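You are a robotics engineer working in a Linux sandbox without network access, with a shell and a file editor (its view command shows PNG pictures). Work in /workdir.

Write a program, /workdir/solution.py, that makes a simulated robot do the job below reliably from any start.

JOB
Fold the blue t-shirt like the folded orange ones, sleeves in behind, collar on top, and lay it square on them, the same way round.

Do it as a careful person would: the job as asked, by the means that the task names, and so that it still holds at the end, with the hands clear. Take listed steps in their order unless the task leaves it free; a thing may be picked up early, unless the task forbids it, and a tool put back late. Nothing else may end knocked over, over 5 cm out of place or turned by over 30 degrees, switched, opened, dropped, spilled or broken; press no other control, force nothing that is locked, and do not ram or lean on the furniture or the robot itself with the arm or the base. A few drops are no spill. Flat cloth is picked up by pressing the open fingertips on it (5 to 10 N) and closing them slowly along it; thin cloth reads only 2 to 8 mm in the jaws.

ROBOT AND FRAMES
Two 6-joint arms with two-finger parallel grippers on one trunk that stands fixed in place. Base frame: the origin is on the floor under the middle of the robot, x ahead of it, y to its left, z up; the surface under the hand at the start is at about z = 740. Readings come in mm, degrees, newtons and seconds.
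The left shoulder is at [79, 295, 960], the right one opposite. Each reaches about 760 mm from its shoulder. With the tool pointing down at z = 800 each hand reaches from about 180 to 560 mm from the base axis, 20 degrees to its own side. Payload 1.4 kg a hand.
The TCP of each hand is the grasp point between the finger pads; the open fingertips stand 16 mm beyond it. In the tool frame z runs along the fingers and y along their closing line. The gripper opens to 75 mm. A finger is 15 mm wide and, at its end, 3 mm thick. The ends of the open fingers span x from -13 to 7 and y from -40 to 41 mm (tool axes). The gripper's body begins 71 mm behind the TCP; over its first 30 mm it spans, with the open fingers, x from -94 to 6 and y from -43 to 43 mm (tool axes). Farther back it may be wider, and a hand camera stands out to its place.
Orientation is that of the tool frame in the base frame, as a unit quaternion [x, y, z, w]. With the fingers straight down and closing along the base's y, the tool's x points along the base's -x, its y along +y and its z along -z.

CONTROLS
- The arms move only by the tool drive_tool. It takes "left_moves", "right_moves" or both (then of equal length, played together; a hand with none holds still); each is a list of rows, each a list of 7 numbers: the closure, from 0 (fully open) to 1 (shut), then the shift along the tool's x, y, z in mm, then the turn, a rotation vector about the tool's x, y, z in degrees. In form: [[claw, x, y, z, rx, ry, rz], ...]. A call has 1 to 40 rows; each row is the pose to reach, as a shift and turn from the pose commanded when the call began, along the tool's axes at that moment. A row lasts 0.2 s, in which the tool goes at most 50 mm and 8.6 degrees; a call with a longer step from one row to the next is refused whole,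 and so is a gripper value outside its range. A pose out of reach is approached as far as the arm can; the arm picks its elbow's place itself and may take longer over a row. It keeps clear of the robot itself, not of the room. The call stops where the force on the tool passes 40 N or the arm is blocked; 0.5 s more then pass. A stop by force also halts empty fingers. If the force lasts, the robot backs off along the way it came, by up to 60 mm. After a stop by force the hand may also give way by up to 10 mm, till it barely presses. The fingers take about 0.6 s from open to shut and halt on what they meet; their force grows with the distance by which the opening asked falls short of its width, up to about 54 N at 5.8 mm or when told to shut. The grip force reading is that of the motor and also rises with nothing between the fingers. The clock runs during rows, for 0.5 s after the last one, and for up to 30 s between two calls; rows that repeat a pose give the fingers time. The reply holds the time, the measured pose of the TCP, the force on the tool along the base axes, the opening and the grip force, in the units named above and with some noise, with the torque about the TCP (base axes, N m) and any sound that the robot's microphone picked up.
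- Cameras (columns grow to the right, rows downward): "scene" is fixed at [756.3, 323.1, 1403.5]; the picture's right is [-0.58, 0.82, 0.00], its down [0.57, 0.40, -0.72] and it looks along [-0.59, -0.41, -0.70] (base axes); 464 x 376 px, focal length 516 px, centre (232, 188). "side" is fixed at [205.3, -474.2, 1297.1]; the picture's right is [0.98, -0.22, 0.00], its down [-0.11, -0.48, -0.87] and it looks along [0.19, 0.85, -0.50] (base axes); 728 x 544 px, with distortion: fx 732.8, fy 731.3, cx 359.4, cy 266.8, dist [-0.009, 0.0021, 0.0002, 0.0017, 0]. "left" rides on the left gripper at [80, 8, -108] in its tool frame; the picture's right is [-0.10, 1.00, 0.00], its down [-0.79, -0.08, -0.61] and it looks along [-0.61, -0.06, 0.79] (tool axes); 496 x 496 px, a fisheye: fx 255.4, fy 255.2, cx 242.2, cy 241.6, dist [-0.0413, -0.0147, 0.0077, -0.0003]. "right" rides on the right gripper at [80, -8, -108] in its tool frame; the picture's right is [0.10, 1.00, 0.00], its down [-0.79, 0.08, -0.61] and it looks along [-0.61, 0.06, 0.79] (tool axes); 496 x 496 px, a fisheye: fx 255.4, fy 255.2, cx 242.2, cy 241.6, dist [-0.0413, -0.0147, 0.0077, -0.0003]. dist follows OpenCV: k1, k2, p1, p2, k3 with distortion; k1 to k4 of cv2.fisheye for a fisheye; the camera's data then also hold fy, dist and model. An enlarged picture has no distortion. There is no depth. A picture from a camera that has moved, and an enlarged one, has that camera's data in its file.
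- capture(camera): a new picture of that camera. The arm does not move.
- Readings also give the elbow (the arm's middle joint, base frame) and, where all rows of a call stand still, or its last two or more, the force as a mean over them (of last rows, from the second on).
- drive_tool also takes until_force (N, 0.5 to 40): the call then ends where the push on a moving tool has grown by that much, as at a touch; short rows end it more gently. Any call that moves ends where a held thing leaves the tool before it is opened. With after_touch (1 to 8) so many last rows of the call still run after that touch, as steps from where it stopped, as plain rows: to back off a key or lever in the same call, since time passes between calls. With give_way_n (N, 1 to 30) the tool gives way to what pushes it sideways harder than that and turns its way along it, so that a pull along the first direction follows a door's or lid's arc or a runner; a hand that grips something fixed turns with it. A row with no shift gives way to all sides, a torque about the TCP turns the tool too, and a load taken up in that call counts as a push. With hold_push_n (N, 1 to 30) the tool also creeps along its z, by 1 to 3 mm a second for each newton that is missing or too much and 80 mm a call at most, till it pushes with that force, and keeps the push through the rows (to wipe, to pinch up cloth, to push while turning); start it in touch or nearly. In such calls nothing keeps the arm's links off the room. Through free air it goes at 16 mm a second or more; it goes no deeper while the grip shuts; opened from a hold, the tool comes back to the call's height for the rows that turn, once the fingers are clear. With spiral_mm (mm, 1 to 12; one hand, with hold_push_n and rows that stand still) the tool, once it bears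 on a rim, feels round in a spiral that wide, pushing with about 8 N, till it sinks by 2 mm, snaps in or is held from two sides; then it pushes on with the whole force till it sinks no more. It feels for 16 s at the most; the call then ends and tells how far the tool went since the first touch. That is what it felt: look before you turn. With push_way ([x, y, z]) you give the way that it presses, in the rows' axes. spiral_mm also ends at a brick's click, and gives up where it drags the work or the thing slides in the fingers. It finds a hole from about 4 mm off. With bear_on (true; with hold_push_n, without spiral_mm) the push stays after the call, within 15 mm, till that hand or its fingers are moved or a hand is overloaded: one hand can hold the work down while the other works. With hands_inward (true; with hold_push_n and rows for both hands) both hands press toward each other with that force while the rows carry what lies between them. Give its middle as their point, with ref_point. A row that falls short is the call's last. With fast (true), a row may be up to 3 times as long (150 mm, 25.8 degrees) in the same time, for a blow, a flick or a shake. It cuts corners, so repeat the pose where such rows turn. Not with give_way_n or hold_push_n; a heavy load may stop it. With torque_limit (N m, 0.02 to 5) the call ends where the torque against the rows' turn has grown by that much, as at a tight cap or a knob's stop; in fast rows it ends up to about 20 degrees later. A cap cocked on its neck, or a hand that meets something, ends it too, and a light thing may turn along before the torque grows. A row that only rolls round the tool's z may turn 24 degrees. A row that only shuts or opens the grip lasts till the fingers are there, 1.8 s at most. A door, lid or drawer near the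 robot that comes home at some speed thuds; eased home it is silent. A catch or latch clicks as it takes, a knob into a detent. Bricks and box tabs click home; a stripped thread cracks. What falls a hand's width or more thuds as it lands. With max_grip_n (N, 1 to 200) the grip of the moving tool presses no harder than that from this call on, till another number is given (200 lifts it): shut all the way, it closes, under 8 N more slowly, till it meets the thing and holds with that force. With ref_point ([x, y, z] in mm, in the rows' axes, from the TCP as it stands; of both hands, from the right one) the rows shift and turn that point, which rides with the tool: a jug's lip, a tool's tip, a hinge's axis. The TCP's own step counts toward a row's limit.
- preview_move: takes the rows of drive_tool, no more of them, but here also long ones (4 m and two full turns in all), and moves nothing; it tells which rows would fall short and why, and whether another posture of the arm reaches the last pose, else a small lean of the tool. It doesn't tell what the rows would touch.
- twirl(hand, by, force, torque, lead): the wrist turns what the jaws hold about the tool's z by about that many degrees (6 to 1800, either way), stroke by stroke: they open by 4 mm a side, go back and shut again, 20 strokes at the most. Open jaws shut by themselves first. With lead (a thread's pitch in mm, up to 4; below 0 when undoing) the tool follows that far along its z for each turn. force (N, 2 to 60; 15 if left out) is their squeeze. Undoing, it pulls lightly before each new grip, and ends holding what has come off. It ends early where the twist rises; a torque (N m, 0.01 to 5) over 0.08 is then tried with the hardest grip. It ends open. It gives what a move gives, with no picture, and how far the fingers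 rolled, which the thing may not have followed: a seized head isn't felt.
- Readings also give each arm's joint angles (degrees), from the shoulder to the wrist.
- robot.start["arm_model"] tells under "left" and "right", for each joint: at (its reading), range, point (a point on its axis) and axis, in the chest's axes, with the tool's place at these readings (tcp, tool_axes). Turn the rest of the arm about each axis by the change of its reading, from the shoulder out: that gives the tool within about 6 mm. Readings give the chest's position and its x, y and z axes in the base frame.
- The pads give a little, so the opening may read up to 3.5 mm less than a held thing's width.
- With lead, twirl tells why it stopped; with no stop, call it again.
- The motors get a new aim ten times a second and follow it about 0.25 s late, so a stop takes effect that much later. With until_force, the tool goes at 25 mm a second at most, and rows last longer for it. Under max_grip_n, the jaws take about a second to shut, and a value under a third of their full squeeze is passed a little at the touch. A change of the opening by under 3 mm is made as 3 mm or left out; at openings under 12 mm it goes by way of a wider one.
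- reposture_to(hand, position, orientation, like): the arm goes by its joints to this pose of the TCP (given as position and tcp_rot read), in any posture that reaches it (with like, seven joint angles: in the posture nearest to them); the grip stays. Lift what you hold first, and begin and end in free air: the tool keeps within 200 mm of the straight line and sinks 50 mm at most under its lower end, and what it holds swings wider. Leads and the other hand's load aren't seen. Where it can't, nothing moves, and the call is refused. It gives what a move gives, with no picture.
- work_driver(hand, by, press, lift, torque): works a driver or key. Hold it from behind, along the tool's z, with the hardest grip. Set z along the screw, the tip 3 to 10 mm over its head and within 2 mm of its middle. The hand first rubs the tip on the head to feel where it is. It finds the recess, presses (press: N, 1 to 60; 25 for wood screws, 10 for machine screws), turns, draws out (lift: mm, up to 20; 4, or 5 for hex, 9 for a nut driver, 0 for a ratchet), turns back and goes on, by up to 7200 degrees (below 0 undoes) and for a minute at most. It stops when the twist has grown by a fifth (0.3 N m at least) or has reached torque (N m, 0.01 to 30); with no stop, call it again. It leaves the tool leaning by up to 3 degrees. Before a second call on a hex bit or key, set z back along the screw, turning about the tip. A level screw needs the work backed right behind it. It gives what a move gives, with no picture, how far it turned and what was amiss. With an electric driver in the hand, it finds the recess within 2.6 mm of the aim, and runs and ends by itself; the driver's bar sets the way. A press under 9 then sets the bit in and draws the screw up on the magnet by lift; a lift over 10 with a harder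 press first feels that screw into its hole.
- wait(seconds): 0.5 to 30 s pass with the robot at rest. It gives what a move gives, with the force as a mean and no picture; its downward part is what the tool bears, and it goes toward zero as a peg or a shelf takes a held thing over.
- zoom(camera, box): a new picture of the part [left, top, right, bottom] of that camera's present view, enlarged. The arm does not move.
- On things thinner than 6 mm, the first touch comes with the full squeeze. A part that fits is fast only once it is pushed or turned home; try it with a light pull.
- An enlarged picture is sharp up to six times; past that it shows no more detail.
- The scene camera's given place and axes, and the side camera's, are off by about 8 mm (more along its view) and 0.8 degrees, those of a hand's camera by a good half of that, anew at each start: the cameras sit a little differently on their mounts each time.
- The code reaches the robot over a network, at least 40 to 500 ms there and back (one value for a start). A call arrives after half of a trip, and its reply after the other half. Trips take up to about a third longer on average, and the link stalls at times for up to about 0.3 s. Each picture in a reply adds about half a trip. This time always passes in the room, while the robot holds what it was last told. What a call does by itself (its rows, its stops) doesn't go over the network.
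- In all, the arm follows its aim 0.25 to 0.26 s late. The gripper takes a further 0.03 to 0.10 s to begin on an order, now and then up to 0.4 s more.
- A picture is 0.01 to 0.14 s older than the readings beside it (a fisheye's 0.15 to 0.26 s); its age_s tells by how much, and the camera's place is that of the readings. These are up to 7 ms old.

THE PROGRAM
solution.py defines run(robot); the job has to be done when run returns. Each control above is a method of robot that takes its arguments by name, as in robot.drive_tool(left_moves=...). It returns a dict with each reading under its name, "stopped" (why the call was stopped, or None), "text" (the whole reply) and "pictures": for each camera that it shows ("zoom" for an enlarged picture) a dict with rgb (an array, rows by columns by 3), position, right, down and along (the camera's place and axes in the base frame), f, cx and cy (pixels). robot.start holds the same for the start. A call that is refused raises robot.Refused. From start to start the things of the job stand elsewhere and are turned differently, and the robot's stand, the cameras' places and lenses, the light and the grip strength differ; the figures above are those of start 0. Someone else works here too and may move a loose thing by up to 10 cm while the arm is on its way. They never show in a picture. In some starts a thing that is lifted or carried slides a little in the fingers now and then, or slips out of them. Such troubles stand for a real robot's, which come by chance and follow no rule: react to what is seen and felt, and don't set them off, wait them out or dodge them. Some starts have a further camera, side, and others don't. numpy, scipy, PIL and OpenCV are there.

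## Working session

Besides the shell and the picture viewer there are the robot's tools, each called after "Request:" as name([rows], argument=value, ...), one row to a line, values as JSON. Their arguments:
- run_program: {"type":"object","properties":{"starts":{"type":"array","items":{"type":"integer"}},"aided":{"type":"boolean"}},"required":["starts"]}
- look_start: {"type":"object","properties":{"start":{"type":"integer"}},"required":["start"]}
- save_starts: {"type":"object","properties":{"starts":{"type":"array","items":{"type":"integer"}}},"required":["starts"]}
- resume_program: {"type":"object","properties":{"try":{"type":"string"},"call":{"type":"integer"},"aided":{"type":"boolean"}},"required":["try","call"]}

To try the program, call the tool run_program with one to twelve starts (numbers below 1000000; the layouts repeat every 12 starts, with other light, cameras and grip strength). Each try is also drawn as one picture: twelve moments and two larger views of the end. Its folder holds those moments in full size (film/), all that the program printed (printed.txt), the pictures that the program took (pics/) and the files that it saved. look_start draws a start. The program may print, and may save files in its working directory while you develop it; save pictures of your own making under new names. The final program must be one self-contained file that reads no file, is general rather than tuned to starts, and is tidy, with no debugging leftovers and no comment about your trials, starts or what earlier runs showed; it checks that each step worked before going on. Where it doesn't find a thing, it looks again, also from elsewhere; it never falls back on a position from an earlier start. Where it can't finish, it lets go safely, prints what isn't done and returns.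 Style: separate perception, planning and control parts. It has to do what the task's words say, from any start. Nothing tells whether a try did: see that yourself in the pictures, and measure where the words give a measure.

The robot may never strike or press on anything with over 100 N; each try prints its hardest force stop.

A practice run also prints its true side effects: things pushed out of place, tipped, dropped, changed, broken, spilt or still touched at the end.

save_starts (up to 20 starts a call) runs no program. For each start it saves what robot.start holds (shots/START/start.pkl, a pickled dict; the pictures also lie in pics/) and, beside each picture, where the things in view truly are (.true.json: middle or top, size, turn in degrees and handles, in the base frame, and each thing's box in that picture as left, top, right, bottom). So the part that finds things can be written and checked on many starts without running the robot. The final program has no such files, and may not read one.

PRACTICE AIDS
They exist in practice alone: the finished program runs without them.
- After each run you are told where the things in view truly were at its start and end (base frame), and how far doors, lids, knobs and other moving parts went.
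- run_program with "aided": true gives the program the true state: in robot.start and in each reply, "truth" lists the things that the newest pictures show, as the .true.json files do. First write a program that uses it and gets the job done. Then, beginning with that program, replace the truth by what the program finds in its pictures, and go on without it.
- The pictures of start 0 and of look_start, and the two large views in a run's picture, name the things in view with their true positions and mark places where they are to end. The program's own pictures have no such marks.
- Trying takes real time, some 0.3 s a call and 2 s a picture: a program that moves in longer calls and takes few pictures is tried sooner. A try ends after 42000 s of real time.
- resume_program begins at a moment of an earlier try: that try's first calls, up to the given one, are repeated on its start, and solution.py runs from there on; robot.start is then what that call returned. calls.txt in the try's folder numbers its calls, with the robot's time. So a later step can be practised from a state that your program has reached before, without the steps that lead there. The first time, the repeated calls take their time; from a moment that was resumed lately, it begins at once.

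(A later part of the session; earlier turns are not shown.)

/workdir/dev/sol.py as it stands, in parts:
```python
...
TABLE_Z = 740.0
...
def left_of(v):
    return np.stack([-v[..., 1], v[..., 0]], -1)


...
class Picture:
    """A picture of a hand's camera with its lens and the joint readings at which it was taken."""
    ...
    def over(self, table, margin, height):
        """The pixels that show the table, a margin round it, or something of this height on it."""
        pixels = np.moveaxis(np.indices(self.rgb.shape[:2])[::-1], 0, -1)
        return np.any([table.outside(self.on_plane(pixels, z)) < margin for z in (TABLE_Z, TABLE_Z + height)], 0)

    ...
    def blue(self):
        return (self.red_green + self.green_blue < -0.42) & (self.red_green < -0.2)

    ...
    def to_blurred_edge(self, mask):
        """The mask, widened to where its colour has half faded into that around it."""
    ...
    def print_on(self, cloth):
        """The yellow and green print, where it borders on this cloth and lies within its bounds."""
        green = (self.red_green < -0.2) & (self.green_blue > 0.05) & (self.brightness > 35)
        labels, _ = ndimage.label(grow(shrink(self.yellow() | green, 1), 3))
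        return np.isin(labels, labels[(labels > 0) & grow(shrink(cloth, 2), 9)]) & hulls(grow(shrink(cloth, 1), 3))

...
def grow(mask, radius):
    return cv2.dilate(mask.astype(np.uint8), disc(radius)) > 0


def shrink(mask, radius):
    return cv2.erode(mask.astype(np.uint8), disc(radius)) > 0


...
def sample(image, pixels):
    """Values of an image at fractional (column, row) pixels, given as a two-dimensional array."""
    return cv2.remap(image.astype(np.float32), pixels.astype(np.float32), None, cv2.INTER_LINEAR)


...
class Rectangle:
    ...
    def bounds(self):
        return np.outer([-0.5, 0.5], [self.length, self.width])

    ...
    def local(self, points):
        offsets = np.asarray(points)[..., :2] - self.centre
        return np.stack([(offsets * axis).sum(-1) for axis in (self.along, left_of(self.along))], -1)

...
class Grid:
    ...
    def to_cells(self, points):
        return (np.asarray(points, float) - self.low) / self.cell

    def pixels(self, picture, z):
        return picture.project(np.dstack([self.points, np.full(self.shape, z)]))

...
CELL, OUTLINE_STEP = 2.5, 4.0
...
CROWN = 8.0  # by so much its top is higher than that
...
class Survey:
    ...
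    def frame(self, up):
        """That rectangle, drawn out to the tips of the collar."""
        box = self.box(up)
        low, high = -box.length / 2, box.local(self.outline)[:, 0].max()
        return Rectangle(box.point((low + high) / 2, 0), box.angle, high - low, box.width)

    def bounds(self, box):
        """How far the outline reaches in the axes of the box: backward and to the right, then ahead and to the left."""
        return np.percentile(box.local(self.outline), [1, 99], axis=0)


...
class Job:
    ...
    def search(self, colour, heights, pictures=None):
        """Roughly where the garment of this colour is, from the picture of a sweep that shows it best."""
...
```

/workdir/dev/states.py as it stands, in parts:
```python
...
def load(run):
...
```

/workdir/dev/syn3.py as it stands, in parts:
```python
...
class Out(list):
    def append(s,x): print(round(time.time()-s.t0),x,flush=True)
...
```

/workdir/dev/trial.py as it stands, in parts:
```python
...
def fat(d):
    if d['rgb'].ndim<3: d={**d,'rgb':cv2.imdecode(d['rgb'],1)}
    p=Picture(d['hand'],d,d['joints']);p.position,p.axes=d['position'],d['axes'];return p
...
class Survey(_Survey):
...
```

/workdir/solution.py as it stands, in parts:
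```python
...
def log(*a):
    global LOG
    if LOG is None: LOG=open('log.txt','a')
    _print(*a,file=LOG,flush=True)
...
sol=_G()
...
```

```bash
cd /workdir; grep -n -B6 -A2 "stopped in row" runs/050_start233/log.txt | cut -c1-330 | head -70
```

```text
70-#60 capture right real=1
71-#61 zoom left real=1
72-#62 zoom right real=1
73->> LOOK 06_spread_blue area 35693 print 0 cut False centre [390, 273] {}
74->> shove Pusher(hand='left', width=0, tilt=-12, lean=33, cost=3.0) from c[604, 13] a18.2 L241 W220 to c[641, -61] a21.9 L241 W220 goal c[682, -133] a25.7 L241 W220 [547, 117, 740, 84, -12, -33] [586, 30, 740, 78, -12, -33]
75-#64 drive_tool t=127.2 real=13/398 rows=15 {'fast': True} L [540, 153, 752] F[0, 0, 9] w0.0 R [277, -362, 1121] F[-1, 0, -2] w75.1 
76:#66 drive_tool t=129.9 real=30/429 rows=20 {'fast': True} L [561, 87, 759] F[0, 1, 0] w0.0 R [277, -362, 1119] F[1, 0, 1] w75.1 stopped in row 10 (left hand): the force on the tool passed its limit at 40 N (the readings are from after the stop); the commanded pose is now the measured one
77:    TEXT stops so far: 1, the hardest at 40 N | stopped in row 10 (left hand): the force on the tool passed its limit at 40 N (the readings are from after the stop); the commanded pose is now the measured one
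78:>> PRINT spread: stopped in row 10 (left hand): the force on the tool passed its limit at 40 N (the readings are from after the stop); the commanded pose is now the measured one
79->> SET DOWN Traceback (most recent call last):
80-  File "solution.py", line 2382, in play
81-    self._drive(moves, bool(fast), aims, rows[len(moves[0]) - 1])
82-    ~~~~~~~~~~~^^^^^^^^^^^^^^^^^^^^^^^^^^^^^^^^^^^^^^^^^^^^^^^^^^
83-  File "solution.py", line 2394, in _drive
84-    raise Stopped(self.reply["stopped"] or "a hand fell short")
85:sol.Stopped: stopped in row 10 (left hand): the force on the tool passed its limit at 40 N (the readings are from after the stop); the commanded pose is now the measured one
86-
87-#68 drive_tool t=131.8 real=6/436 rows=5 {'fast': False} L [560, 88, 879] F[-5, 2, -1] w75.1 R [277, -362, 1119] F[0, 0, 1] w75.1 
--
540-#363 zoom left real=1
541-#364 zoom right real=0
542->> LOOK 38_spread_blue area 40512 print 2400 cut False centre [342, 568] {}
543->> shove Pusher(hand='left', width=0, tilt=-12, lean=33, cost=3.0) from c[602, 78] a21.8 L248 W224 to c[640, -35] a27.2 L248 W224 goal c[689, -145] a32.7 L248 W224 [566, 192, 740, 93, -12, -33] [590, 59, 740, 83, -12, -33]
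544-#366 drive_tool t=760.9 real=2/4154 rows=15 {'fast': True} L [552, 226, 752] F[-4, 0, 9] w0.0 R [277, -363, 1120] F[-1, 1, -2] w75.1 
545-    TEXT stops so far: 1, the hardest at 40 N
546:#368 drive_tool t=763.1 real=1/4155 rows=23 {'fast': True} L [563, 184, 757] F[-2, -1, 1] w0.0 R [277, -364, 1117] F[0, 1, 0] w75.1 stopped in row 7 (left hand): the force on the tool passed its limit at 41 N (the readings are from after the stop); the commanded pose is now the measured one
547:    TEXT stops so far: 2, the hardest at 41 N | stopped in row 7 (left hand): the force on the tool passed its limit at 41 N (the readings are from after the stop); the commanded pose is now the measured one
548:>> PRINT spread: stopped in row 7 (left hand): the force on the tool passed its limit at 41 N (the readings are from after the stop); the commanded pose is now the measured one
549->> SET DOWN Traceback (most recent call last):
550-  File "solution.py", line 2382, in play
551-    self._drive(moves, bool(fast), aims, rows[len(moves[0]) - 1])
552-    ~~~~~~~~~~~^^^^^^^^^^^^^^^^^^^^^^^^^^^^^^^^^^^^^^^^^^^^^^^^^^
553-  File "solution.py", line 2394, in _drive
554-    raise Stopped(self.reply["stopped"] or "a hand fell short")
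555:sol.Stopped: stopped in row 7 (left hand): the force on the tool passed its limit at 41 N (the readings are from after the stop); the commanded pose is now the measured one
556-
557-#370 drive_tool t=764.9 real=1/4156 rows=5 {'fast': False} L [562, 187, 881] F[0, -1, -4] w75.1 R [277, -364, 1117] F[0, 0, 0] w75.1 
--
571-#379 zoom left real=1
572-#380 zoom right real=0
573->> LOOK 40_spread_blue area 39681 print 2206 cut False centre [342, 568] {}
574->> shove Pusher(hand='left', width=0, tilt=-12, lean=33, cost=4.0) from c[602, 74] a20.1 L251 W213 to c[645, -30] a25.2 L251 W213 goal c[698, -129] a30.4 L251 W213 [556, 178, 740, 91, -12, -33] [594, 58, 740, 81, -12, -33]
575-#382 drive_tool t=791.0 real=2/4189 rows=15 {'fast': True} L [544, 210, 751] F[-4, -1, 11] w0.0 R [277, -363, 1119] F[-1, 1, -1] w75.1 
576-    TEXT stops so far: 2, the hardest at 41 N
577:#384 drive_tool t=793.9 real=3/4192 rows=20 {'fast': True} L [573, 124, 758] F[-2, -1, 2] w10.1 R [276, -363, 1118] F[0, 1, 0] w75.1 stopped in row 11 (left hand): the force on the tool passed its limit at 40 N (the readings are from after the stop); the commanded pose is now the measured one
578:    TEXT stops so far: 3, the hardest at 41 N | stopped in row 11 (left hand): the force on the tool passed its limit at 40 N (the readings are from after the stop); the commanded pose is now the measured one
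579:>> PRINT spread: stopped in row 11 (left hand): the force on the tool passed its limit at 40 N (the readings are from after the stop); the commanded pose is now the measured one
580->> SET DOWN Traceback (most recent call last):
581-  File "solution.py", line 2382, in play
582-    self._drive(moves, bool(fast), aims, rows[len(moves[0]) - 1])
583-    ~~~~~~~~~~~^^^^^^^^^^^^^^^^^^^^^^^^^^^^^^^^^^^^^^^^^^^^^^^^^^
584-  File "solution.py", line 2394, in _drive
585-    raise Stopped(self.reply["stopped"] or "a hand fell short")
586:sol.Stopped: stopped in row 11 (left hand): the force on the tool passed its limit at 40 N (the readings are from after the stop); the commanded pose is now the measured one
587-
588-#386 drive_tool t=795.8 real=1/4193 rows=5 {'fast': False} L [574, 126, 883] F[-1, 0, -4] w74.9 R [276, -363, 1118] F[0, 0, 0] w75.1 
--
1329-#885 zoom left real=1
1330-#886 zoom right real=0
1331->> LOOK 88_spread_blue area 46037 print 3875 cut False centre [379, 591] {}
1332->> shove Pusher(hand='left', width=0, tilt=-12, lean=33, cost=4.0) from c[586, 70] a22.8 L253 W229 to c[637, -39] a28.3 L253 W229 goal c[699, -141] a33.7 L253 W229 [532, 179, 740, 91, -12, -33] [578, 54, 740, 84, -12, -33]
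1333-#888 drive_tool t=1783.1 real=2/9124 rows=15 {'fast': True} L [518, 212, 751] F[-2, 1, 12] w0.0 R [278, -362, 1121] F[0, 1, -1] w75.1 
1334-    TEXT stops so far: 3, the hardest at 41 N
1335:#890 drive_tool t=1786.7 real=3/9128 rows=23 {'fast': True} L [559, 103, 758] F[0, 0, 1] w0.0 R [278, -362, 1120] F[-1, 0, -1] w75.1 stopped in row 14 (left hand): the force on the tool passed its limit at 40 N (the readings are from after the stop); the commanded pose is now the measured one
1336:    TEXT stops so far: 4, the hardest at 41 N | stopped in row 14 (left hand): the force on the tool passed its limit at 40 N (the readings are from after the stop); the commanded pose is now the measured one
1337:>> PRINT spread: stopped in row 14 (left hand): the force on the tool passed its limit at 40 N (the readings are from after the stop); the commanded pose is now the measured one
1338->> SET DOWN Traceback (most recent call last):
1339-  File "solution.py", line 2382, in play
1340-    self._drive(moves, bool(fast), aims, rows[len(moves[0]) - 1])
1341-    ~~~~~~~~~~~^^^^^^^^^^^^^^^^^^^^^^^^^^^^^^^^^^^^^^^^^^^^^^^^^^
```

```bash
cd /workdir; cat > dev/lean.py <<'E'
import glob,re
for f in sorted(glob.glob('/workdir/runs/04[5-9]_*/log.txt')+glob.glob('/workdir/runs/05*_*/log.txt')):
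    L=open(f).read().split('\n')
    for i,l in enumerate(L):
        if l.startswith('>> shove Pusher') and 'lean=0' not in l:
            d=[x for x in L[i+1:i+8] if 'drive_tool' in x][:2]
            h='L' if "'left'" in l else 'R'
            lean=re.search(r'lean=(\d+)',l).group(1)
            poses=re.findall(r'\[(-?\d+, -?\d+, -?\d+, -?\d+, -?\d+, -?\d+)\]',l)
            out=[re.search(h+r' (\[.*?\] F\[.*?\] w\S+)',x).group(1) for x in d]
            print(f.split('/')[3],h,lean,poses,out[:1],'STOP' if any('stopped' in x for x in d) else '')
E
python3 dev/lean.py | sort -k3,3n -s | cut -c1-200; grep -n "def add_probe" -A42 src/e_legs.py
```

```text
048_start180 R 10 ['477, -10, 740, 114, -12, -10', '537, -112, 740, 99, -12, -10'] ['[464, 36, 763] F[4, 4, 6] w0.0'] 
048_start188 R 10 ['-42, -687, 740, -210, -12, 10', '108, -774, 740, -175, -12, 10'] ['[-71, -663, 758] F[2, 6, 14] w0.0'] 
048_start188 R 10 ['108, -776, 740, -167, -12, 10', '238, -765, 740, -140, -12, 10'] ['[71, -777, 758] F[0, 2, 10] w0.0'] 
048_start188 R 10 ['226, -757, 740, -134, -12, 10', '313, -675, 740, -119, -12, 10'] ['[197, -777, 757] F[-2, 14, 11] w0.0'] 
048_start191 R 10 ['382, -138, 740, 138, -12, -10', '483, -156, 740, 124, -12, -10'] ['[357, -124, 758] F[0, -1, 7] w0.0'] 
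048_start197 R 10 ['514, -108, 740, -91, -12, 10', '543, -42, 740, -91, -12, 10'] ['[513, -146, 753] F[-4, 0, 7] w0.0'] 
048_start200 R 10 ['-43, -690, 740, -210, -12, 10', '107, -775, 740, -175, -12, 10'] ['[-71, -668, 759] F[-2, 0, 10] w0.0'] 
048_start200 R 10 ['357, -414, 740, -126, -12, 10', '392, -363, 740, -116, -12, 10'] ['[328, -441, 750] F[2, -1, 4] w0.0'] 
048_start200 R 10 ['511, -179, 740, 119, -12, -10', '568, -325, 740, 90, -12, -10'] ['[485, -145, 760] F[0, 2, 7] w0.0'] 
048_start209 R 10 ['427, -10, 740, 143, -12, -10', '513, -61, 740, 135, -12, -10'] ['[399, 6, 762] F[-2, -1, 10] w0.0'] 
048_start209 R 10 ['599, -159, 740, -90, -12, 10', '536, -18, 740, -90, -12, 10'] ['[599, -201, 753] F[-8, 0, 9] w0.0'] 
049_start216 R 10 ['546, -432, 740, -92, -12, 10', '560, -311, 740, -81, -12, 10'] ['[551, -473, 755] F[2, -1, 8] w0.0'] 
049_start224 R 10 ['446, -191, 740, 121, -12, -10', '542, -355, 740, 82, -12, -10'] ['[422, -158, 760] F[3, 4, 8] w0.0'] 
049_start225 R 10 ['479, -25, 740, 108, -12, -10', '540, -154, 740, 86, -12, -10'] ['[461, 27, 761] F[2, 4, 7] w0.0'] 
049_start227 R 10 ['580, -392, 740, -99, -12, 10', '591, -281, 740, -85, -12, 10'] ['[560, -443, 753] F[4, -1, 5] w0.0'] 
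049_start227 R 10 ['567, -403, 740, -97, -12, 10', '583, -294, 740, -83, -12, 10'] ['[549, -452, 754] F[10, -5, 5] w0.0'] 
049_start227 R 10 ['554, -399, 740, -103, -12, 10', '587, -295, 740, -86, -12, 10'] ['[533, -445, 753] F[5, -3, 5] w0.0'] 
050_start228 R 10 ['476, -1, 740, 114, -12, -10', '536, -103, 740, 99, -12, -10'] ['[466, 45, 764] F[8, 11, 6] w0.0'] 
050_start236 R 10 ['91, -752, 740, -174, -12, 10', '221, -753, 740, -147, -12, 10'] ['[58, -750, 758] F[0, 0, 8] w0.0'] 
050_start236 R 10 ['533, -271, 740, 61, -12, -10', '453, -379, 740, 55, -12, -10'] ['[547, -230, 762] F[10, 4, 7] w0.0'] 
050_start237 R 10 ['469, -37, 740, 110, -12, -10', '529, -148, 740, 90, -12, -10'] ['[454, 9, 761] F[-8, -8, 7] w0.0'] 
048_start180 R 22 ['532, -103, 740, 95, -12, -22', '553, -223, 740, 84, -12, -22'] ['[527, -54, 763] F[8, 8, 3] w0.0'] 
048_start188 R 22 ['466, -463, 740, -56, -12, 22', '436, -425, 740, -64, -12, 22'] ['[476, -498, 751] F[-5, 4, 8] w0.0'] 
048_start191 R 22 ['573, -401, 740, -109, -12, 22', '612, -291, 740, -88, -12, 22'] ['[545, -442, 751] F[2, -1, 4] w0.0'] 
048_start191 L 22 ['551, -25, 740, 71, -12, -22', '505, -134, 740, 61, -12, -22'] ['[557, 2, 758] F[-8, 3, 8] w0.0'] 
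048_start197 L 22 ['594, 205, 740, 95, -12, -22', '648, 81, 740, 85, -12, -22'] ['[581, 244, 754] F[-8, -2, 7] w0.0'] 
048_start197 L 22 ['551, 100, 740, 83, -12, -22', '562, -63, 740, 80, -12, -22'] ['[548, 138, 754] F[0, 0, 10] w0.0'] 
048_start197 R 22 ['586, -27, 740, 125, -12, -22', '613, -80, 740, 127, -12, -22'] ['[562, -2, 761] F[4, 3, 7] w0.0'] 
048_start197 L 22 ['512, -29, 740, -124, -12, 22', '510, 53, 740, -134, -12, 22'] ['[478, 25, 916] F[-10, 7, -2] w0.0'] 
048_start197 R 22 ['527, -143, 740, -47, -12, 22', '453, -68, 740, -70, -12, 22'] ['[549, -178, 752] F[2, 0, 8] w0.0'] 
048_start200 R 22 ['511, -503, 740, 37, -12, -22', '400, -562, 740, 32, -12, -22'] ['[544, -468, 768] F[2, 0, 6] w0.0'] 
048_start200 R 22 ['306, -751, 740, 43, -12, -22', '189, -837, 740, 17, -12, -22'] ['[336, -717, 762] F[5, -5, 4] w0.0'] 
048_start209 L 22 ['603, 212, 740, 96, -12, -22', '656, 117, 740, 88, -12, -22'] ['[589, 246, 753] F[2, 0, 11] w0.0'] 
048_start209 L 22 ['548, 118, 740, 85, -12, -22', '563, -33, 740, 85, -12, -22'] ['[543, 153, 754] F[2, 0, 7] w0.0'] 
048_start209 R 22 ['584, 14, 740, 131, -12, -22', '626, -54, 740, 128, -12, -22'] ['[559, 33, 761] F[-9, -9, 10] w0.0'] 
048_start209 R 22 ['606, -50, 740, 130, -12, -22', '655, -104, 740, 123, -12, -22'] ['[581, -31, 759] F[-10, -7, 10] w0.0'] 
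049_start221 R 22 ['603, -165, 740, -68, -12, 22', '594, -34, 740, -68, -12, 22'] ['[611, -201, 751] F[-12, 0, 8] w0.0'] 
049_start222 R 22 ['525, -577, 740, -104, -12, 22', '570, -475, 740, -87, -12, 22'] ['[507, -611, 756] F[8, -10, 5] w0.0'] 
049_start222 R 22 ['537, -491, 740, -86, -12, 22', '545, -394, 740, -81, -12, 22'] ['[532, -528, 755] F[-11, 9, 8] w0.0'] 
049_start222 R 22 ['562, -410, 740, -83, -12, 22', '560, -320, 740, -75, -12, 22'] ['[556, -448, 755] F[9, -8, 4] w0.0'] 
049_start224 R 22 ['-50, -690, 740, -211, -12, 22', '90, -781, 740, -175, -12, 22'] ['[-78, -663, 756] F[0, 5, 15] w0.0'] 
049_start225 R 22 ['521, -142, 740, 75, -12, -22', '507, -260, 740, 69, -12, -22'] ['[527, -90, 759] F[2, 2, 7] w0.0'] 
049_start227 R 22 ['574, -403, 740, -110, -12, 22', '614, -293, 740, -88, -12, 22'] ['[546, -444, 751] F[4, -1, 7] w0.0'] 
049_start227 L 22 ['525, -22, 740, 70, -12, -22', '533, -109, 740, 64, -12, -22'] ['[540, 5, 759] F[4, -1, 8] w0.0'] 
049_start227 R 22 ['538, -86, 740, 89, -12, -22', '564, -173, 740, 81, -12, -22'] ['[538, -60, 762] F[5, 4, 6] w0.0'] 
049_start227 R 22 ['535, -76, 740, 93, -12, -22', '576, -179, 740, 79, -12, -22'] ['[531, -51, 762] F[9, 9, 5] w0.0'] 
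049_start227 R 22 ['536, -89, 740, 94, -12, -22', '579, -179, 740, 78, -12, -22'] ['[532, -64, 761] F[-8, -9, 7] w0.0'] 
049_start227 R 22 ['536, -89, 740, 94, -12, -22', '579, -179, 740, 78, -12, -22'] ['[533, -65, 762] F[10, 9, 4] w0.0'] 
050_start228 R 22 ['520, -93, 740, 91, -12, -22', '522, -210, 740, 91, -12, -22'] ['[520, -48, 762] F[-7, -6, 8] w0.0'] 
050_start233 L 22 ['595, 212, 740, 96, -12, -22', '671, 114, 740, 88, -12, -22'] ['[584, 245, 754] F[8, 2, 4] w0.0'] 
050_start233 L 22 ['600, 210, 740, 96, -12, -22', '629, 132, 740, 89, -12, -22'] ['[589, 240, 753] F[-8, -1, 8] w0.0'] 
050_start233 R 22 ['608, -112, 740, -70, -12, 22', '605, -22, 740, -70, -12, 22'] ['[618, -150, 752] F[-16, -2, 9] w0.0'] 
050_start233 R 22 ['594, -172, 740, -67, -12, 22', '604, -32, 740, -67, -12, 22'] ['[605, -211, 752] F[4, 0, 8] w0.0'] 
050_start233 R 22 ['547, 12, 740, 123, -12, -22', '634, -74, 740, 126, -12, -22'] ['[522, 42, 762] F[-3, -4, 9] w0.0'] 
050_start233 R 22 ['616, -58, 740, 129, -12, -22', '637, -76, 740, 126, -12, -22'] ['[590, -35, 760] F[-6, -4, 8] w0.0'] 
050_start234 R 22 ['527, -571, 740, -104, -12, 22', '570, -458, 740, -89, -12, 22'] ['[506, -612, 755] F[5, -6, 8] w0.0'] 
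050_start234 R 22 ['559, -473, 740, -87, -12, 22', '564, -352, 740, -77, -12, 22'] ['[551, -515, 754] F[-3, 2, 8] w0.0'] 
050_start234 R 22 ['564, -371, 740, -78, -12, 22', '547, -250, 740, -67, -12, 22'] ['[559, -414, 754] F[0, 0, 8] w0.0'] 
050_start236 R 22 ['-52, -693, 740, -211, -12, 22', '106, -770, 740, -175, -12, 22'] ['[-78, -667, 757] F[3, 5, 13] w0.0'] 
050_start239 R 22 ['579, -402, 740, -110, -12, 22', '608, -291, 740, -88, -12, 22'] ['[550, -447, 751] F[3, -2, 7] w0.0'] 
048_start185 L 33 ['561, 96, 740, 83, -12, -33', '598, 8, 740, 85, -12, -33'] ['[553, 134, 752] F[1, 0, 8] w0.0'] 
048_start185 R 33 ['572, -137, 740, -50, -12, 33', '522, -84, 740, -63, -12, 33'] ['[592, -170, 750] F[-2, 0, 8] w0.0'] 
048_start191 L 33 ['532, 77, 740, 80, -12, -33', '542, -49, 740, 69, -12, -33'] ['[534, 108, 758] F[1, 0, 8] w0.0'] 
048_start191 L 33 ['526, -26, 740, 70, -12, -33', '547, -158, 740, 62, -12, -33'] ['[531, -1, 759] F[8, -4, 1] w0.0'] 
048_start191 L 33 ['526, 142, 740, 86, -12, -33', '544, 36, 740, 76, -12, -33'] ['[522, 173, 757] F[-2, 0, 7] w0.0'] 
048_start191 L 33 ['567, 57, 740, 79, -12, -33', '548, -52, 740, 69, -12, -33'] ['[567, 86, 758] F[5, 0, 7] w0.0'] 
048_start197 L 33 ['575, 220, 740, 96, -12, -33', '628, 98, 740, 88, -12, -33'] ['[560, 255, 752] F[1, 0, 8] w0.0'] 
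048_start197 L 33 ['623, 114, 740, 87, -12, -33', '644, 37, 740, 83, -12, -33'] ['[612, 152, 752] F[1, -1, 7] w0.0'] 
048_start197 L 33 ['632, 50, 740, 82, -12, -33', '659, -34, 740, 86, -12, -33'] ['[626, 88, 754] F[8, -1, 4] w0.0'] 
049_start221 L 33 ['575, 125, 740, 89, -12, -33', '620, 50, 740, 85, -12, -33'] ['[565, 161, 752] F[2, 0, 6] w0.0'] 
049_start221 L 33 ['635, 68, 740, 84, -12, -33', '656, -32, 740, 84, -12, -33'] ['[631, 107, 753] F[-2, -1, 8] w0.0'] 
049_start227 L 33 ['515, 57, 740, 77, -12, -33', '549, -44, 740, 70, -12, -33'] ['[520, 86, 758] F[3, -2, 8] w0.0'] 
050_start233 L 33 ['547, 117, 740, 84, -12, -33', '586, 30, 740, 78, -12, -33'] ['[540, 153, 752] F[0, 0, 9] w0.0'] STOP
050_start233 L 33 ['567, 84, 740, 82, -12, -33', '593, 6, 740, 78, -12, -33'] ['[560, 118, 752] F[1, -2, 7] w0.0'] 
050_start233 L 33 ['606, 30, 740, 79, -12, -33', '631, -38, 740, 82, -12, -33'] ['[600, 63, 753] F[0, -1, 8] w0.0'] 
050_start233 R 33 ['641, -163, 740, -73, -12, 33', '635, -82, 740, -69, -12, 33'] ['[647, -202, 751] F[6, 0, 6] w0.0'] 
050_start233 L 33 ['566, 192, 740, 93, -12, -33', '590, 59, 740, 83, -12, -33'] ['[552, 226, 752] F[-4, 0, 9] w0.0'] STOP
050_start233 L 33 ['556, 178, 740, 91, -12, -33', '594, 58, 740, 81, -12, -33'] ['[544, 210, 751] F[-4, -1, 11] w0.0'] STOP
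050_start233 L 33 ['601, 132, 740, 88, -12, -33', '615, 36, 740, 80, -12, -33'] ['[591, 164, 752] F[-2, 0, 8] w0.0'] 
050_start233 L 33 ['630, 63, 740, 82, -12, -33', '641, -43, 740, 87, -12, -33'] ['[621, 97, 752] F[-8, 1, 10] w0.0'] 
050_start233 L 33 ['532, 179, 740, 91, -12, -33', '578, 54, 740, 84, -12, -33'] ['[518, 212, 751] F[-2, 1, 12] w0.0'] STOP
050_start233 L 33 ['560, 100, 740, 83, -12, -33', '603, 23, 740, 82, -12, -33'] ['[553, 133, 752] F[1, 0, 10] w0.0'] STOP
050_start239 L 33 ['506, 89, 740, 80, -12, -33', '543, -41, 740, 70, -12, -33'] ['[510, 119, 757] F[2, -1, 8] w0.0'] 
050_start239 L 33 ['531, -18, 740, 71, -12, -33', '539, -98, 740, 65, -12, -33'] ['[537, 9, 759] F[6, -2, 4] w0.0'] 
050_start239 L 33 ['532, -78, 740, 66, -12, -33', '543, -165, 740, 61, -12, -33'] ['[538, -53, 760] F[-3, 2, 8] w0.0'] 
224:def add_probe(route, hand, pose, width):
225-    """One hand comes down at the pose and presses there, while the other keeps out of the way."""
226-    route.jaws([hand], width)
227-    route.swing({hand: route.space.settle(hand, pose[:2], 130, pose[YAW]), OTHER[hand]: parked(OTHER[hand])}, QUICK)
228-    add_touch(route, {hand: pose}, width, 45.0)
229-
230-
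231-def add_shove(route, hand, poses):
232-    """The fingers skim the table, push the pile's lowest shirt through the poses and draw back."""
233-    route.move({hand: backed(poses[0])}, CREEP, exact=True)
234-    for pose in poses:
235-        route.move({hand: pose}, 70.0, exact=True)
236-    route.pause(2)
237-    last = backed(poses[-1]) + [0, 0, 0, 0, 6, 0]
238-    route.move({hand: lifted(last, 10)}, GENTLE)
239-    route.move({hand: route.space.settle(hand, last[:2], 130, last[YAW])}, BRISK)
240-
241-
242-def add_drag(route, hand, poses):
243-    """The open fingers press on the pile's top, so that its shirts stick together, and take it along through the poses.
244-    They cease to pull before they cease to press."""
245-    way = unit(poses[-1][:2] - poses[0][:2])
246-    add_probe(route, hand, poses[0], OPENING)
247-    for push, share in ((FIRM_FORCE, 0.0), (DRAG_FORCE, 0.0), (DRAG_FORCE, 0.0), (DRAG_FORCE, 0.5), (DRAG_FORCE, 1.0)):
248-        route.jaws([hand], OPENING, push, share * DRAG_FRICTION * push * way)
249-        route.pause(1)
250-    for pose in poses:
251-        route.move({hand: pose}, 70.0, exact=True)
252-    route.pause(2)
253-    route.jaws([hand], OPENING, DRAG_FORCE)
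254-    route.shift([hand], np.r_[-0.8 * DRAG_LAG * way, 0], CREEP)
255-    for share in (1.0, 0.75, 0.5, 0.25, 0.0):
256-        route.jaws([hand], OPENING, share * DRAG_FORCE)
257-        route.pause(1)
258-    route.move({hand: withdrawn(hand, route.end(hand), 10)}, BRISK)
259-    route.shift([hand], [0, 0, 30], BRISK)
260-    route.move({hand: withdrawn(hand, route.end(hand), 70)}, BRISK)
261-
262-
263-def add_tow(route, hand, stops):
264-    """Draw the pinched edge through `stops`, each a place, a height and the way in which the edge then leads."""
265-    yaw = route.end(hand)[YAW] - stops[0][2]
266-    for place, height, way in stops[1:]:
```

```bash
cd /workdir; grep -n -B8 -A40 "fetch: stopped in row" runs/050_start237/log.txt | grep -v "File\|~~~\|capture\|zoom\|raise\|self\._" | cut -c1-260 | head -50; ls runs/050_start237/top_3*
```

```text
428->> LOOK 32_fetch_blue area 50318 print 5093 cut False centre [480, -358] {}
429->> truth []
430-#372 drive_tool t=697.0 real=1/5229 rows=1 {'fast': False} L [236, 192, 1116] F[3, 0, 6] w39.7 R [279, -361, 1128] F[0, 3, -6] w75.1 
431-#374 drive_tool t=701.1 real=21/5250 rows=20 {'fast': True} L [407, -202, 755] F[0, -1, 0] w73.9 R [280, -360, 1128] F[0, -2, 0] w75.1 stopped in row 16 (left hand): the force on the tool passed its limit at 40 N (the readings are from after the stop); the
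432-    TEXT stops so far: 1, the hardest at 40 N | stopped in row 16 (left hand): the force on the tool passed its limit at 40 N (the readings are from after the stop); the commanded pose is now the measured one
433->> pinch ('l', [415, -260, -60, 45], 'err', [-10, 37, -44], 73.9)
434:>> PRINT fetch: stopped in row 16 (left hand): the force on the tool passed its limit at 40 N (the readings are from after the stop); the commanded pose is now the measured one
435->> SET DOWN Traceback (most recent call last):
441-sol.Stopped: stopped in row 16 (left hand): the force on the tool passed its limit at 40 N (the readings are from after the stop); the commanded pose is now the measured one
442-
443-#376 drive_tool t=703.4 real=5/5258 rows=6 {'fast': False} L [407, -199, 881] F[9, -13, 2] w73.9 R [279, -360, 1127] F[2, -1, 2] w75.1 
444-    TEXT stops so far: 1, the hardest at 40 N
445->> STEP fetch call 376 t 703.4
446-#378 drive_tool t=706.1 real=1/5260 rows=8 {'fast': True} L [234, 186, 1120] F[-1, 1, -1] w73.9 R [279, -332, 1098] F[1, -1, 2] w75.1 
447-    TEXT stops so far: 1, the hardest at 40 N
450->> LOOK 33_fetch_blue area 51250 print 5681 cut False centre [479, -357] {}
451->> truth []
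452-#382 drive_tool t=708.8 real=1/5263 rows=1 {'fast': False} L [234, 186, 1118] F[1, -1, 1] w73.9 R [276, -359, 1124] F[-2, 3, -7] w75.1 
453-    TEXT stops so far: 1, the hardest at 40 N
454-#384 drive_tool t=714.0 real=20/5283 rows=20 {'fast': True} L [384, -215, 754] F[-1, 1, 2] w0.0 R [276, -359, 1125] F[1, 2, 1] w75.1 
455-    TEXT stops so far: 1, the hardest at 40 N
456->> pinch ('l', [406, -261, -55, 45], 'err', [-25, 27, -47], 0.0)
457->> PRINT fetch: a pinch came up empty
458->> SET DOWN Traceback (most recent call last):
460-    try: super().pinch(poses,*a)
464-sol.Failure: a pinch came up empty
465-
466-#386 drive_tool t=716.3 real=15/5301 rows=6 {'fast': False} L [384, -209, 883] F[-8, 13, -2] w74.8 R [276, -359, 1124] F[1, 0, 2] w75.1 
467-    TEXT stops so far: 1, the hardest at 40 N
468->> STEP fetch call 386 t 716.3
469-#388 drive_tool t=719.0 real=1/5303 rows=8 {'fast': True} L [235, 186, 1120] F[-2, -1, -1] w74.8 R [279, -331, 1098] F[2, -2, 1] w75.1 
470-    TEXT stops so far: 1, the hardest at 40 N
473->> LOOK 34_fetch_blue area 50950 print 5506 cut False centre [477, -356] {}
474->> truth []
runs/050_start237/top_30_restore_blue.png
runs/050_start237/top_31_restore_both.png
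runs/050_start237/top_32_fetch_blue.png
runs/050_start237/top_33_fetch_blue.png
runs/050_start237/top_34_fetch_blue.png
runs/050_start237/top_35_spread_blue.png
runs/050_start237/top_36_spread_orange.png
runs/050_start237/top_37_spread_blue.png
runs/050_start237/top_38_spread_blue.png
runs/050_start237/top_39_spread_blue.png
```

```bash
cd /workdir; cat src/c_survey.py; sed -n 1,40p src/c_tshirt.py; cat dev/sps.py | head -40; cat dev/dl.py | head -30
```

```text
# ======================================================================================
# Perception: garments seen from above
# ======================================================================================

CELL, OUTLINE_STEP = 2.5, 4.0
PILE_HEIGHT = 41.0
# Heights above the table between which a garment's edge is widest.
FLAT, FOLDED, PILED, STACKED = (5.0,), (6.0, 14.0), (12.0, 32.0), (PILE_HEIGHT + 6.0, PILE_HEIGHT + 14.0)
CROWN = 8.0  # by so much its top is higher than that


def resample(loop, step):
    """Points at even steps along a closed outline."""
    loop = np.vstack([loop, loop[:1]])
    length = np.r_[0.0, np.cumsum(norm(np.diff(loop, axis=0)))]
    places = np.linspace(0, length[-1], max(int(length[-1] / step), 8), endpoint=False)
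    return np.stack([np.interp(places, length, loop[:, k]) for k in range(2)], 1)


def polygon_area(loop):
    return 0.5 * (left_of(loop) * np.roll(loop, -1, 0)).sum()


def shadow_lines(brightness, cloth):
    """Where the cloth on a map is clearly darker than the cloth around it."""
    def mean(radius):
        return (ndimage.gaussian_filter(np.log1p(brightness) * cloth, radius / CELL)
                / np.maximum(ndimage.gaussian_filter(1.0 * cloth, radius / CELL), 1e-3))

    return cloth & (mean(1.6) < mean(12.0) - 0.1)


class Shape:
    """A patch on a grid that tells how far any point lies outside it; negative inside."""

    def __init__(self, grid, mask):
        self.grid = grid
        self.distance = grid.cell * np.where(mask, 0.5 - ndimage.distance_transform_edt(mask),
                                             ndimage.distance_transform_edt(~mask) - 0.5)

    def outside(self, points):
        cells = self.grid.to_cells(np.reshape(points, (-1, 2)))
        found = ndimage.map_coordinates(self.distance, cells.T[::-1], order=1, mode="nearest")
        return found.reshape(np.shape(points)[:-1])

    def stretch(self, point, way):
        """From where to where the line through `point` runs over the patch; nothing if it misses."""
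        steps = np.arange(-650.0, 650.0)
        inside = steps[self.outside(point + steps[:, None] * way) < 0]
        return inside[[0, -1]] if len(inside) else np.zeros(2)


@dataclass
class Corner:
    """A place where the cloth's outline juts out."""
    index: int
    tip: np.ndarray
    inward: np.ndarray
    sharpness: float


class Survey:
    """What several pictures together show of the garment of one colour."""

    def __init__(self, pictures, table, colour, heights):
        self.table, corners = table, table.corners()
        self.grid = grid = Grid(np.maximum(corners.min(0) - 60, [-250, -1100]),
                                np.minimum(corners.max(0) + 60, [1100, 1100]), CELL)
        covered, bare, yellow = np.zeros((3, *grid.shape))
        self.shadows, margin = [], 50 if colour is Picture.blue else 0
        for picture in pictures:
            cloth = colour(picture) & picture.over(table, margin, heights[-1])
            printed = picture.print_on(cloth)
            cloth = ndimage.binary_fill_holes(shrink(grow(picture.to_blurred_edge(cloth) | printed, 3), 3))
            hidden = from_border(grow(shrink(picture.robot() & ~cloth, 2) | shrink(picture.white() & ~grow(cloth, 3), 4), 5))
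            for height in heights:
                pixels = grid.pixels(picture, TABLE_Z + height)
                covered += sample(cloth, pixels) > 0.5
                bare += sample(~cloth & ~hidden, pixels) > 0.5
            pixels = grid.pixels(picture, TABLE_Z + heights[-1] + CROWN)
            yellow += sample(printed, pixels) > 0.5
            plain = sample(shrink(cloth, 2) & ~grow(printed, 3), pixels) > 0.9
            self.shadows.append(grid.points[shadow_lines(sample(picture.brightness, pixels), plain)])
        mask = (covered > 0) & (bare == 0) & (table.outside(grid.points) < margin)
        self._describe(ndimage.binary_fill_holes(largest_patch(grow(shrink(mask, 1), 1))), yellow > 0)
        self.cut_off = (grow(self.mask, 2) & (covered + bare == 0)).sum() > 20

    def _describe(self, mask, yellow):
        self.mask, printed = mask, mask & yellow
        self.area, self.print_area = mask.sum() * CELL ** 2, printed.sum() * CELL ** 2
        self.print_centre = self.grid.points[printed].mean(0) if printed.any() else None
        self.found = self.area > 8000
        if self.found:
            outline = self.grid.to_world(outer_contour(mask))
            outline = resample(ndimage.gaussian_filter1d(outline, 1.0, axis=0, mode="wrap"), OUTLINE_STEP)
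            self.outline = outline if polygon_area(outline) > 0 else outline[::-1]
            self.centre = self.grid.points[mask].mean(0)
            self.shape = Shape(self.grid, mask)

    @property
    def face_up(self):
        return self.print_area > 500

    @property
    def plumpness(self):
        """One for a large round patch; little for a sliver of the floor beside the table, or a garment seen aslant."""
        return np.pi * self.shape.distance.min() ** 2 / max(self.area, 35e3)

    def borne(self, points):
        """Whether these points are over the table; beyond its edge cloth droops, and its outline tells nothing."""
        return self.table.outside(points) < -3

    def corners(self, span=10):
        ahead = unit(np.roll(self.outline, -span, 0) - self.outline)
        behind = unit(self.outline - np.roll(self.outline, span, 0))
        turn = np.degrees(np.arctan2((left_of(behind) * ahead).sum(1), (behind * ahead).sum(1)))
        peaks = (turn > 30) & (turn == ndimage.maximum_filter1d(turn, 2 * span - 3, mode="wrap"))
        return [Corner(i, self.outline[i], unit(ahead[i] - behind[i]), turn[i]) for i in np.nonzero(peaks)[0]]

    def crease_area(self, seam):
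        """The area of the dark lines well inside the outline and away from this seam, in the view that has least."""
        return CELL ** 2 * min(np.sum((self.shape.outside(dark) < -14) & (norm(dark - seam) > 75)) for dark in self.shadows)

    def box(self, up):
        """The rectangle that follows the outline most closely, its length running toward `up`."""
        rough, borne = Rectangle.around(self.outline).facing(up), self.borne(self.outline)
        x = least_squares(lambda x: Rectangle(x[:2], *x[2:]).outside(self.outline) * np.where(borne, 1.0, 0.05),
                          np.r_[rough.centre, rough.angle, rough.length - 5, rough.width - 5],
                          loss="soft_l1", f_scale=3.0).x
        return Rectangle(x[:2], *x[2:])

    def frame(self, up):
        """That rectangle, drawn out to the tips of the collar."""
        box = self.box(up)
        low, high = -box.length / 2, box.local(self.outline)[:, 0].max()
        return Rectangle(box.point((low + high) / 2, 0), box.angle, high - low, box.width)

    def bounds(self, box):
        """How far the outline reaches in the axes of the box: backward and to the right, then ahead and to the left."""
        return np.percentile(box.local(self.outline), [1, 99], axis=0)


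# The shirt spread out, in its own axes: u runs across it, v from the hem to the collar.
HEM_CORNER, ARMPIT, CUFF, SLEEVE_TIP = (170.0, 0.0), (177.0, 278.0), (219.0, 286.0), (262.0, 368.0)
SHOULDER, COLLAR_SIDE, NAPE, PRINT = (186.0, 427.0), (55.0, 478.0), (18.0, 464.0), (0.0, 307.0)
HALF_SHIRT = np.array([HEM_CORNER, ARMPIT, CUFF, SLEEVE_TIP, SHOULDER, COLLAR_SIDE, NAPE])
SHIRT = np.vstack([HALF_SHIRT, HALF_SHIRT[::-1] * [-1, 1]])
PRINT_AREA = 6700.0
STRIP_LENGTH = 467.0  # with both sides folded in
SHIRT_MIDDLE = np.array([0.0, 240.0])


def filled(grid, *polygons):
    image = np.zeros(grid.shape, np.uint8)
    for polygon in polygons:
        cv2.fillPoly(image, [np.round(grid.to_cells(polygon) * 16).astype(np.int32)], 1, shift=4)
    return image > 0


@dataclass
class Spread:
    """The shirt lying flat, its middle at `origin` and its collar toward `angle`."""
    origin: np.ndarray
    angle: float
    score: float = 0.0

    @property
    def up(self):
        return heading(self.angle)

    @property
    def across(self):
        return -left_of(self.up)

    def on_table(self, own):
        return self.origin + (np.asarray(own, float) - SHIRT_MIDDLE) @ np.array([self.across, self.up])

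    def own(self, points):
        return SHIRT_MIDDLE + (points - self.origin) @ np.array([self.across, self.up]).T

"strip -> packet -> first stack"
import sys,re,glob,numpy as np
num=lambda s:np.array([float(x) for x in re.findall(r'-?\d+\.?\d*',s)])
I=lambda a:','.join(str(int(round(x))) for x in a)
def P(l):
    m=re.match(r">> \w+ ([\d.]+) w (\[.*?\]) bounds (\[\[.*?\]\]) out (-?\d+) fill ([\d.]+) print (\[.*?\]) crease (\d+)",l)
    if not m: return None
    b=num(m[3]);return dict(f=float(m[1]),w=num(m[2]),L=b[2]-b[0],W=b[3]-b[1],o=int(m[4]),fill=float(m[5]),p=num(m[6]),c=int(m[7]))
R=[]
for run in sys.argv[1:]:
  for d in sorted(glob.glob(f'/workdir/runs/{run}*')):
    cur=None;step=None
    for l in open(d+'/log.txt'):
        if not l.startswith('>>'): continue
        if l.startswith('>> STEP'):
            step=l.split()[2]
            if step in('spread','fetch'): cur=None
        elif l.startswith('>> strip_flaw') and P(l):
            if cur is None: cur=dict(id=d[14:].replace('start',''));R.append(cur)
            cur['s']=P(l)
        elif l.startswith('>> pinch') and cur and step in('halve','stack'): cur['t'+step]=re.findall(r'\], ([\d.]+)\)',l)
        elif l.startswith('>> packet_flaw') and cur and P(l):
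            if step=='stack': cur['p']=P(l)
            elif step=='inspect': cur.setdefault('i',P(l))
if __name__=='__main__':
  for r in sorted(R,key=lambda r:r['s']['w'][2]):
    s=r['s'];t=f"{r['id']} S{s['f']:.1f} {I(s['w'])} o{s['o']}"
    if 'p' not in r and s['f']<1: continue
    for k,n in(('p','halve'),('i','stack')):
        if k in r: s=r[k];t+=f" |{'/'.join(r.get('t'+n,[]))} {s['f']:.2f} {I(s['w'][[0,2,4]])} {s['L']:.0f}x{s['W']:.0f} o{s['o']} f{s['fill']*100:.0f} c{s['c']}"
    print(t)
"all lays on the pile: before, how, after"
import sys,re,glob,numpy as np
num=lambda s:np.array([float(x) for x in re.findall(r'-?\d+\.?\d*',s)])
I=lambda a:','.join(str(int(round(x))) for x in a)
def fl(l):
    m=re.match(r">> \w+ ([\d.]+) w (\[.*?\]) bounds (\[\[.*?\]\]) out (-?\d+) fill ([\d.]+) print (\[.*?\]) crease (\d+)",l);b=num(m[3])
    return f'{m[1]} w{I(num(m[2]))} {b[2]-b[0]:.0f}x{b[3]-b[1]:.0f} o{m[4]} p{I(num(m[6]))}'
for run in sys.argv[1:]:
  for d in sorted(glob.glob(f'/workdir/runs/{run}*')):
    L=[l for l in open(d+'/log.txt') if l.startswith('>>')]
    for i,l in enumerate(L):
        if not l.startswith('>> pile lay'): continue
        b=[x for x in L[:i] if x.startswith('>> packet_flaw')][-1];p=[x for x in L[:i] if x.startswith('>> pinch')][-1];st=[x for x in L[:i] if x.startswith('>> STEP')][-1].split()[2]
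        s=[x for x in L[i:i+3] if x.startswith('>> lay start')];a=[x for x in L[i:i+22] if x.startswith('>> packet_flaw')];sf=[x for x in L[i:i+26] if x.startswith('>> stack_flaw')]
        if not s or not a: continue
        v=num(s[0]);pl=num(l);pp=num(p)
        print(d[14:].replace('start',''),st[0],fl(b),'| gap',int(pl[3]),'th',I(10*pp[[7,15]]),'sk',I(v[16:18]),'toe',I(v[14:16]),'got',I(v[[4,10]]-v[12:14]),'held',I(v[12:14]),'|',fl(a[0]),sf[0].split()[2] if sf else '')
```

```bash
cd /workdir; cat dev/rp.py; grep -n "truth" dev/trial.py | head; grep -m3 ">> truth" runs/048_start180/log.txt | cut -c1-600; ls runs | grep '^048' | wc -l
```

```text
"replay a spreading step offline: rp.py run_dir look_no"
import sys;sys.path.insert(0,'/workdir/dev')
from fake import *
import trial,glob
from trial import *
sys.modules['trial'].said=lambda *a:print('  ',*a)
class Replay(Job):
    def __init__(s,run,look):
        f=glob.glob(f'/workdir/runs/{run}/look_{look:02d}*')[0];s.L=L=pickle.load(open(f,'rb'))
        st=[x for x in sorted(glob.glob(f'/workdir/runs/{run}/state_*')) if int(x.split('state_')[1][:3])<L['call']][-1];d=pickle.load(open(st,'rb'))
        s.fake=F=Fake(0);F.verbose=False;F.p=dict(zip(HANDS,d['aims']));F.start.update(F.reply());super().__init__(F)
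        s.calibration=s.arms.calibration=s.space.calibration=d['calibration'];s.space.pile=d['pile'];s.arms.row=d['row'];s.pile_home=d.get('pile_home') or d['pile'];s.planner=Planner(s.space,s.pile_home);s.laid=L['laid'];s.whereabouts=d['whereabouts']
        if s.laid and (not hasattr(s.laid,'kind') or os.environ.get('KIND')): s.laid.kind=os.environ.get('KIND','outline')
    def look_at_shirt(s,heights=FLAT):
        with s.arms.route() as r: r.move({h:survey_pose(h,s.whereabouts) for h in HANDS},QUICK)
        return sol.Survey([fat(p) for p in s.L['pictures']],s.L['table'],Picture.blue,heights)
    def pinch(s,poses,*a): print('   pinch',*[f0(p) for p in poses.values()]);super().pinch(poses,*a)
    def pull_taut(s,span,height): print("   hang",f0(s.arms.row.poses));return span.gap+30
    def look_at_pile(s,p): pass
    def tow(s,t): print("   tow",t.hand,[(f0(p),round(float(w))) for p,h,w in t.stops]);super().tow(t)
    def shove(s,t): print('   shove',t.pusher,rect(t.end));super().shove(t)
if __name__=='__main__':
    if os.environ.get('WHY'): import why
    J=Replay(sys.argv[1],int(sys.argv[2]));t=time.time();print(getattr(J,(sys.argv[3:]or['spread'])[0])().__name__,round(time.time()-t),'s')
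64:        S=super().survey(poses,colour,heights);s.k+=1;b=blue(s.robot.truth);tag=f'{s.k:02d}_{s.step}_{colour.__name__.replace("blue_or_orange","both")}'
65:        pickle.dump(dict(pictures=[slim(p) for p in S.pictures],table=s.calibration.table,heights=heights,truth=s.robot.truth,pile=s.space.pile,laid=s.laid,yaw=bearing(mine(s.calibration,[1,0,0])),call=s.robot.n),open(f'look_{tag}.pkl','wb'))
74:        if heights not in(FLAT,FOLDED): said('truth',[(t['name'][:8],f0(mine(s.calibration,t['centre'])),t.get('yaw'),t.get('tilt')) for t in s.robot.seen if 'shirt' in t['name']])
115:    open('done.txt','w');said('END',robot.truth);print(open('log.txt').read().count('STEP'),'steps',[l for l in open('log.txt') if l.startswith('>> ') and l[3:7] in('DONE','TIME','FAIL')])
>> truth [('blue t-s', [491, 69, 766], None, None), ('folded o', [553, -326, 771], -92.0, 0), ('folded o', [552, -325, 750], -95.0, 0)]
>> truth [('blue t-s', [385, 186, 754], None, None), ('folded o', [553, -326, 771], -92.0, 0)]
>> truth [('blue t-s', [385, 186, 754], None, None), ('folded o', [521, -122, 771], -66.0, 0), ('folded o', [520, -123, 750], -69.0, 0)]
12
```

```bash
cd /workdir/dev; cat > col1.py <<'E'
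"darkness maps near the collar"
import sys;sys.path.insert(0,'/workdir/dev')
import trial,glob,time
from trial import *
from scipy import ndimage
out=[]
part=int(sys.argv[1])
F=[]
for run in('048','049','050'):
  for d in sorted(glob.glob(f'/workdir/runs/{run}_*')):
    last=None
    for f in sorted(glob.glob(d+'/look_*_blue.pkl'),key=lambda s:int(s.split('look_')[1].split('_')[0])):
        k=f.split('_')[-2]
        if k in('halve','inspect') or k=='stack' and last!='stack': F.append((f,k))
        last=k
for f,k in F[part::2]:
    L=pickle.load(open(f,'rb'));P=[fat(p) for p in L['pictures']];S=sol.Survey(P,L['table'],Picture.blue,L['heights'])
    if not(S.found and S.face_up) or S.cut_off: continue
    box=S.frame(S.print_centre-S.centre if k=='halve' else S.centre-S.print_centre)
    a,c=np.meshgrid(np.arange(20,-130,-2.5)+box.length/2,np.arange(130,-130.1,-2.5),indexing='ij')
    pts=box.centre+a[...,None]*box.along+c[...,None]*left_of(box.along);cells=S.grid.to_cells(pts.reshape(-1,2)).T[::-1]
    get=lambda m:ndimage.map_coordinates(m.astype(float),cells,order=1).reshape(a.shape)
    V=[]
    for p in P:
        cloth=Picture.blue(p)&p.over(L['table'],50,L['heights'][-1]);printed=p.print_on(cloth)
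        cloth=ndimage.binary_fill_holes(shrink(grow(p.to_blurred_edge(cloth)|printed,3),3))
        px=S.grid.pixels(p,TABLE_Z+L['heights'][-1]+CROWN)
        plain=sample(shrink(cloth,2)&~grow(printed,3),px)>0.9;br=sample(p.brightness,px)
        mean=lambda r:ndimage.gaussian_filter(np.log1p(br)*plain,r/CELL)/np.maximum(ndimage.gaussian_filter(1.*plain,r/CELL),1e-3)
        V.append((get(br),get((mean(12)-mean(1.6))*plain),get(plain)))
    out.append(dict(f=f,k=k,V=V,mask=get(S.mask),box=(box.centre,box.angle,box.length,box.width),truth=L['truth'],pr=box.local(S.print_centre),bounds=S.bounds(box)))
pickle.dump(out,open(f'/tmp/col{part}.pkl','wb'));print(len(out),len(F))
E
time (python3 col1.py 0 & python3 col1.py 1; wait); python3 - <<'E'
import pickle
o=pickle.load(open('/tmp/col0.pkl','rb'))
for r in o[:3]: print(r['f'],r['truth'])
E
grep -n "def mine" -A6 trial.py; grep -n "def blue" -A4 trial.py
```

```text
91 182
91 182
/workdir/runs/048_start180/look_10_halve_blue.pkl [{'name': 'blue t-shirt', 'centre': [422.0, 173.0, 747.0], 'corners': [[507.0, -41.0, 746.0], [530.0, 430.0, 749.0], [325.0, 431.0, 745.0], [326.0, -30.0, 758.0]], 'top_z': 765.0, 'own_corners': [[482.0, 425.0, 742.0], [374.0, 429.0, 742.0], [444.0, 57.0, 745.0], [349.0, 63.0, 741.0]], 'lies_open': 0.52, 'neck': [421.0, -37.0, 742.0]}]
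/workdir/runs/048_start180/look_15_inspect_blue.pkl [{'name': 'blue t-shirt', 'centre': [513.0, -117.0, 792.0], 'corners': [[446.0, -244.0, 782.0], [659.0, -167.0, 784.0], [575.0, 27.0, 783.0], [371.0, -74.0, 792.0]], 'top_z': 811.0, 'own_corners': [[590.0, -21.0, 791.0], [651.0, -125.0, 792.0], [563.0, -78.0, 798.0], [577.0, -112.0, 788.0]], 'lies_open': 0.29, 'neck': [612.0, -73.0, 792.0]}, {'name': 'folded orange t-shirt', 'centre': [523.0, -114.0, 771.0], 'size': [215.0, 244.0, 21.0], 'yaw': -66.0, 'tilt': 0, 'foot_top_z': [761.0, 781.0]}]
/workdir/runs/048_start181/look_17_halve_blue.pkl [{'name': 'blue t-shirt', 'centre': [472.0, -3.0, 748.0], 'corners': [[438.0, -231.0, 745.0], [621.0, -178.0, 751.0], [498.0, 272.0, 746.0], [299.0, 210.0, 752.0]], 'top_z': 770.0, 'own_corners': [[437.0, 256.0, 742.0], [363.0, 232.0, 742.0], [550.0, -113.0, 745.0], [454.0, -117.0, 746.0]], 'lies_open': 0.51, 'neck': [541.0, -211.0, 742.0]}, {'name': 'folded orange t-shirt', 'centre': [450.0, -377.0, 771.0], 'size': [215.0, 244.0, 21.0], 'yaw': -80.0, 'tilt': 0, 'foot_top_z': [761.0, 781.0]}]
real	0m47.358s
user	1m27.949s
sys	0m3.520s
```

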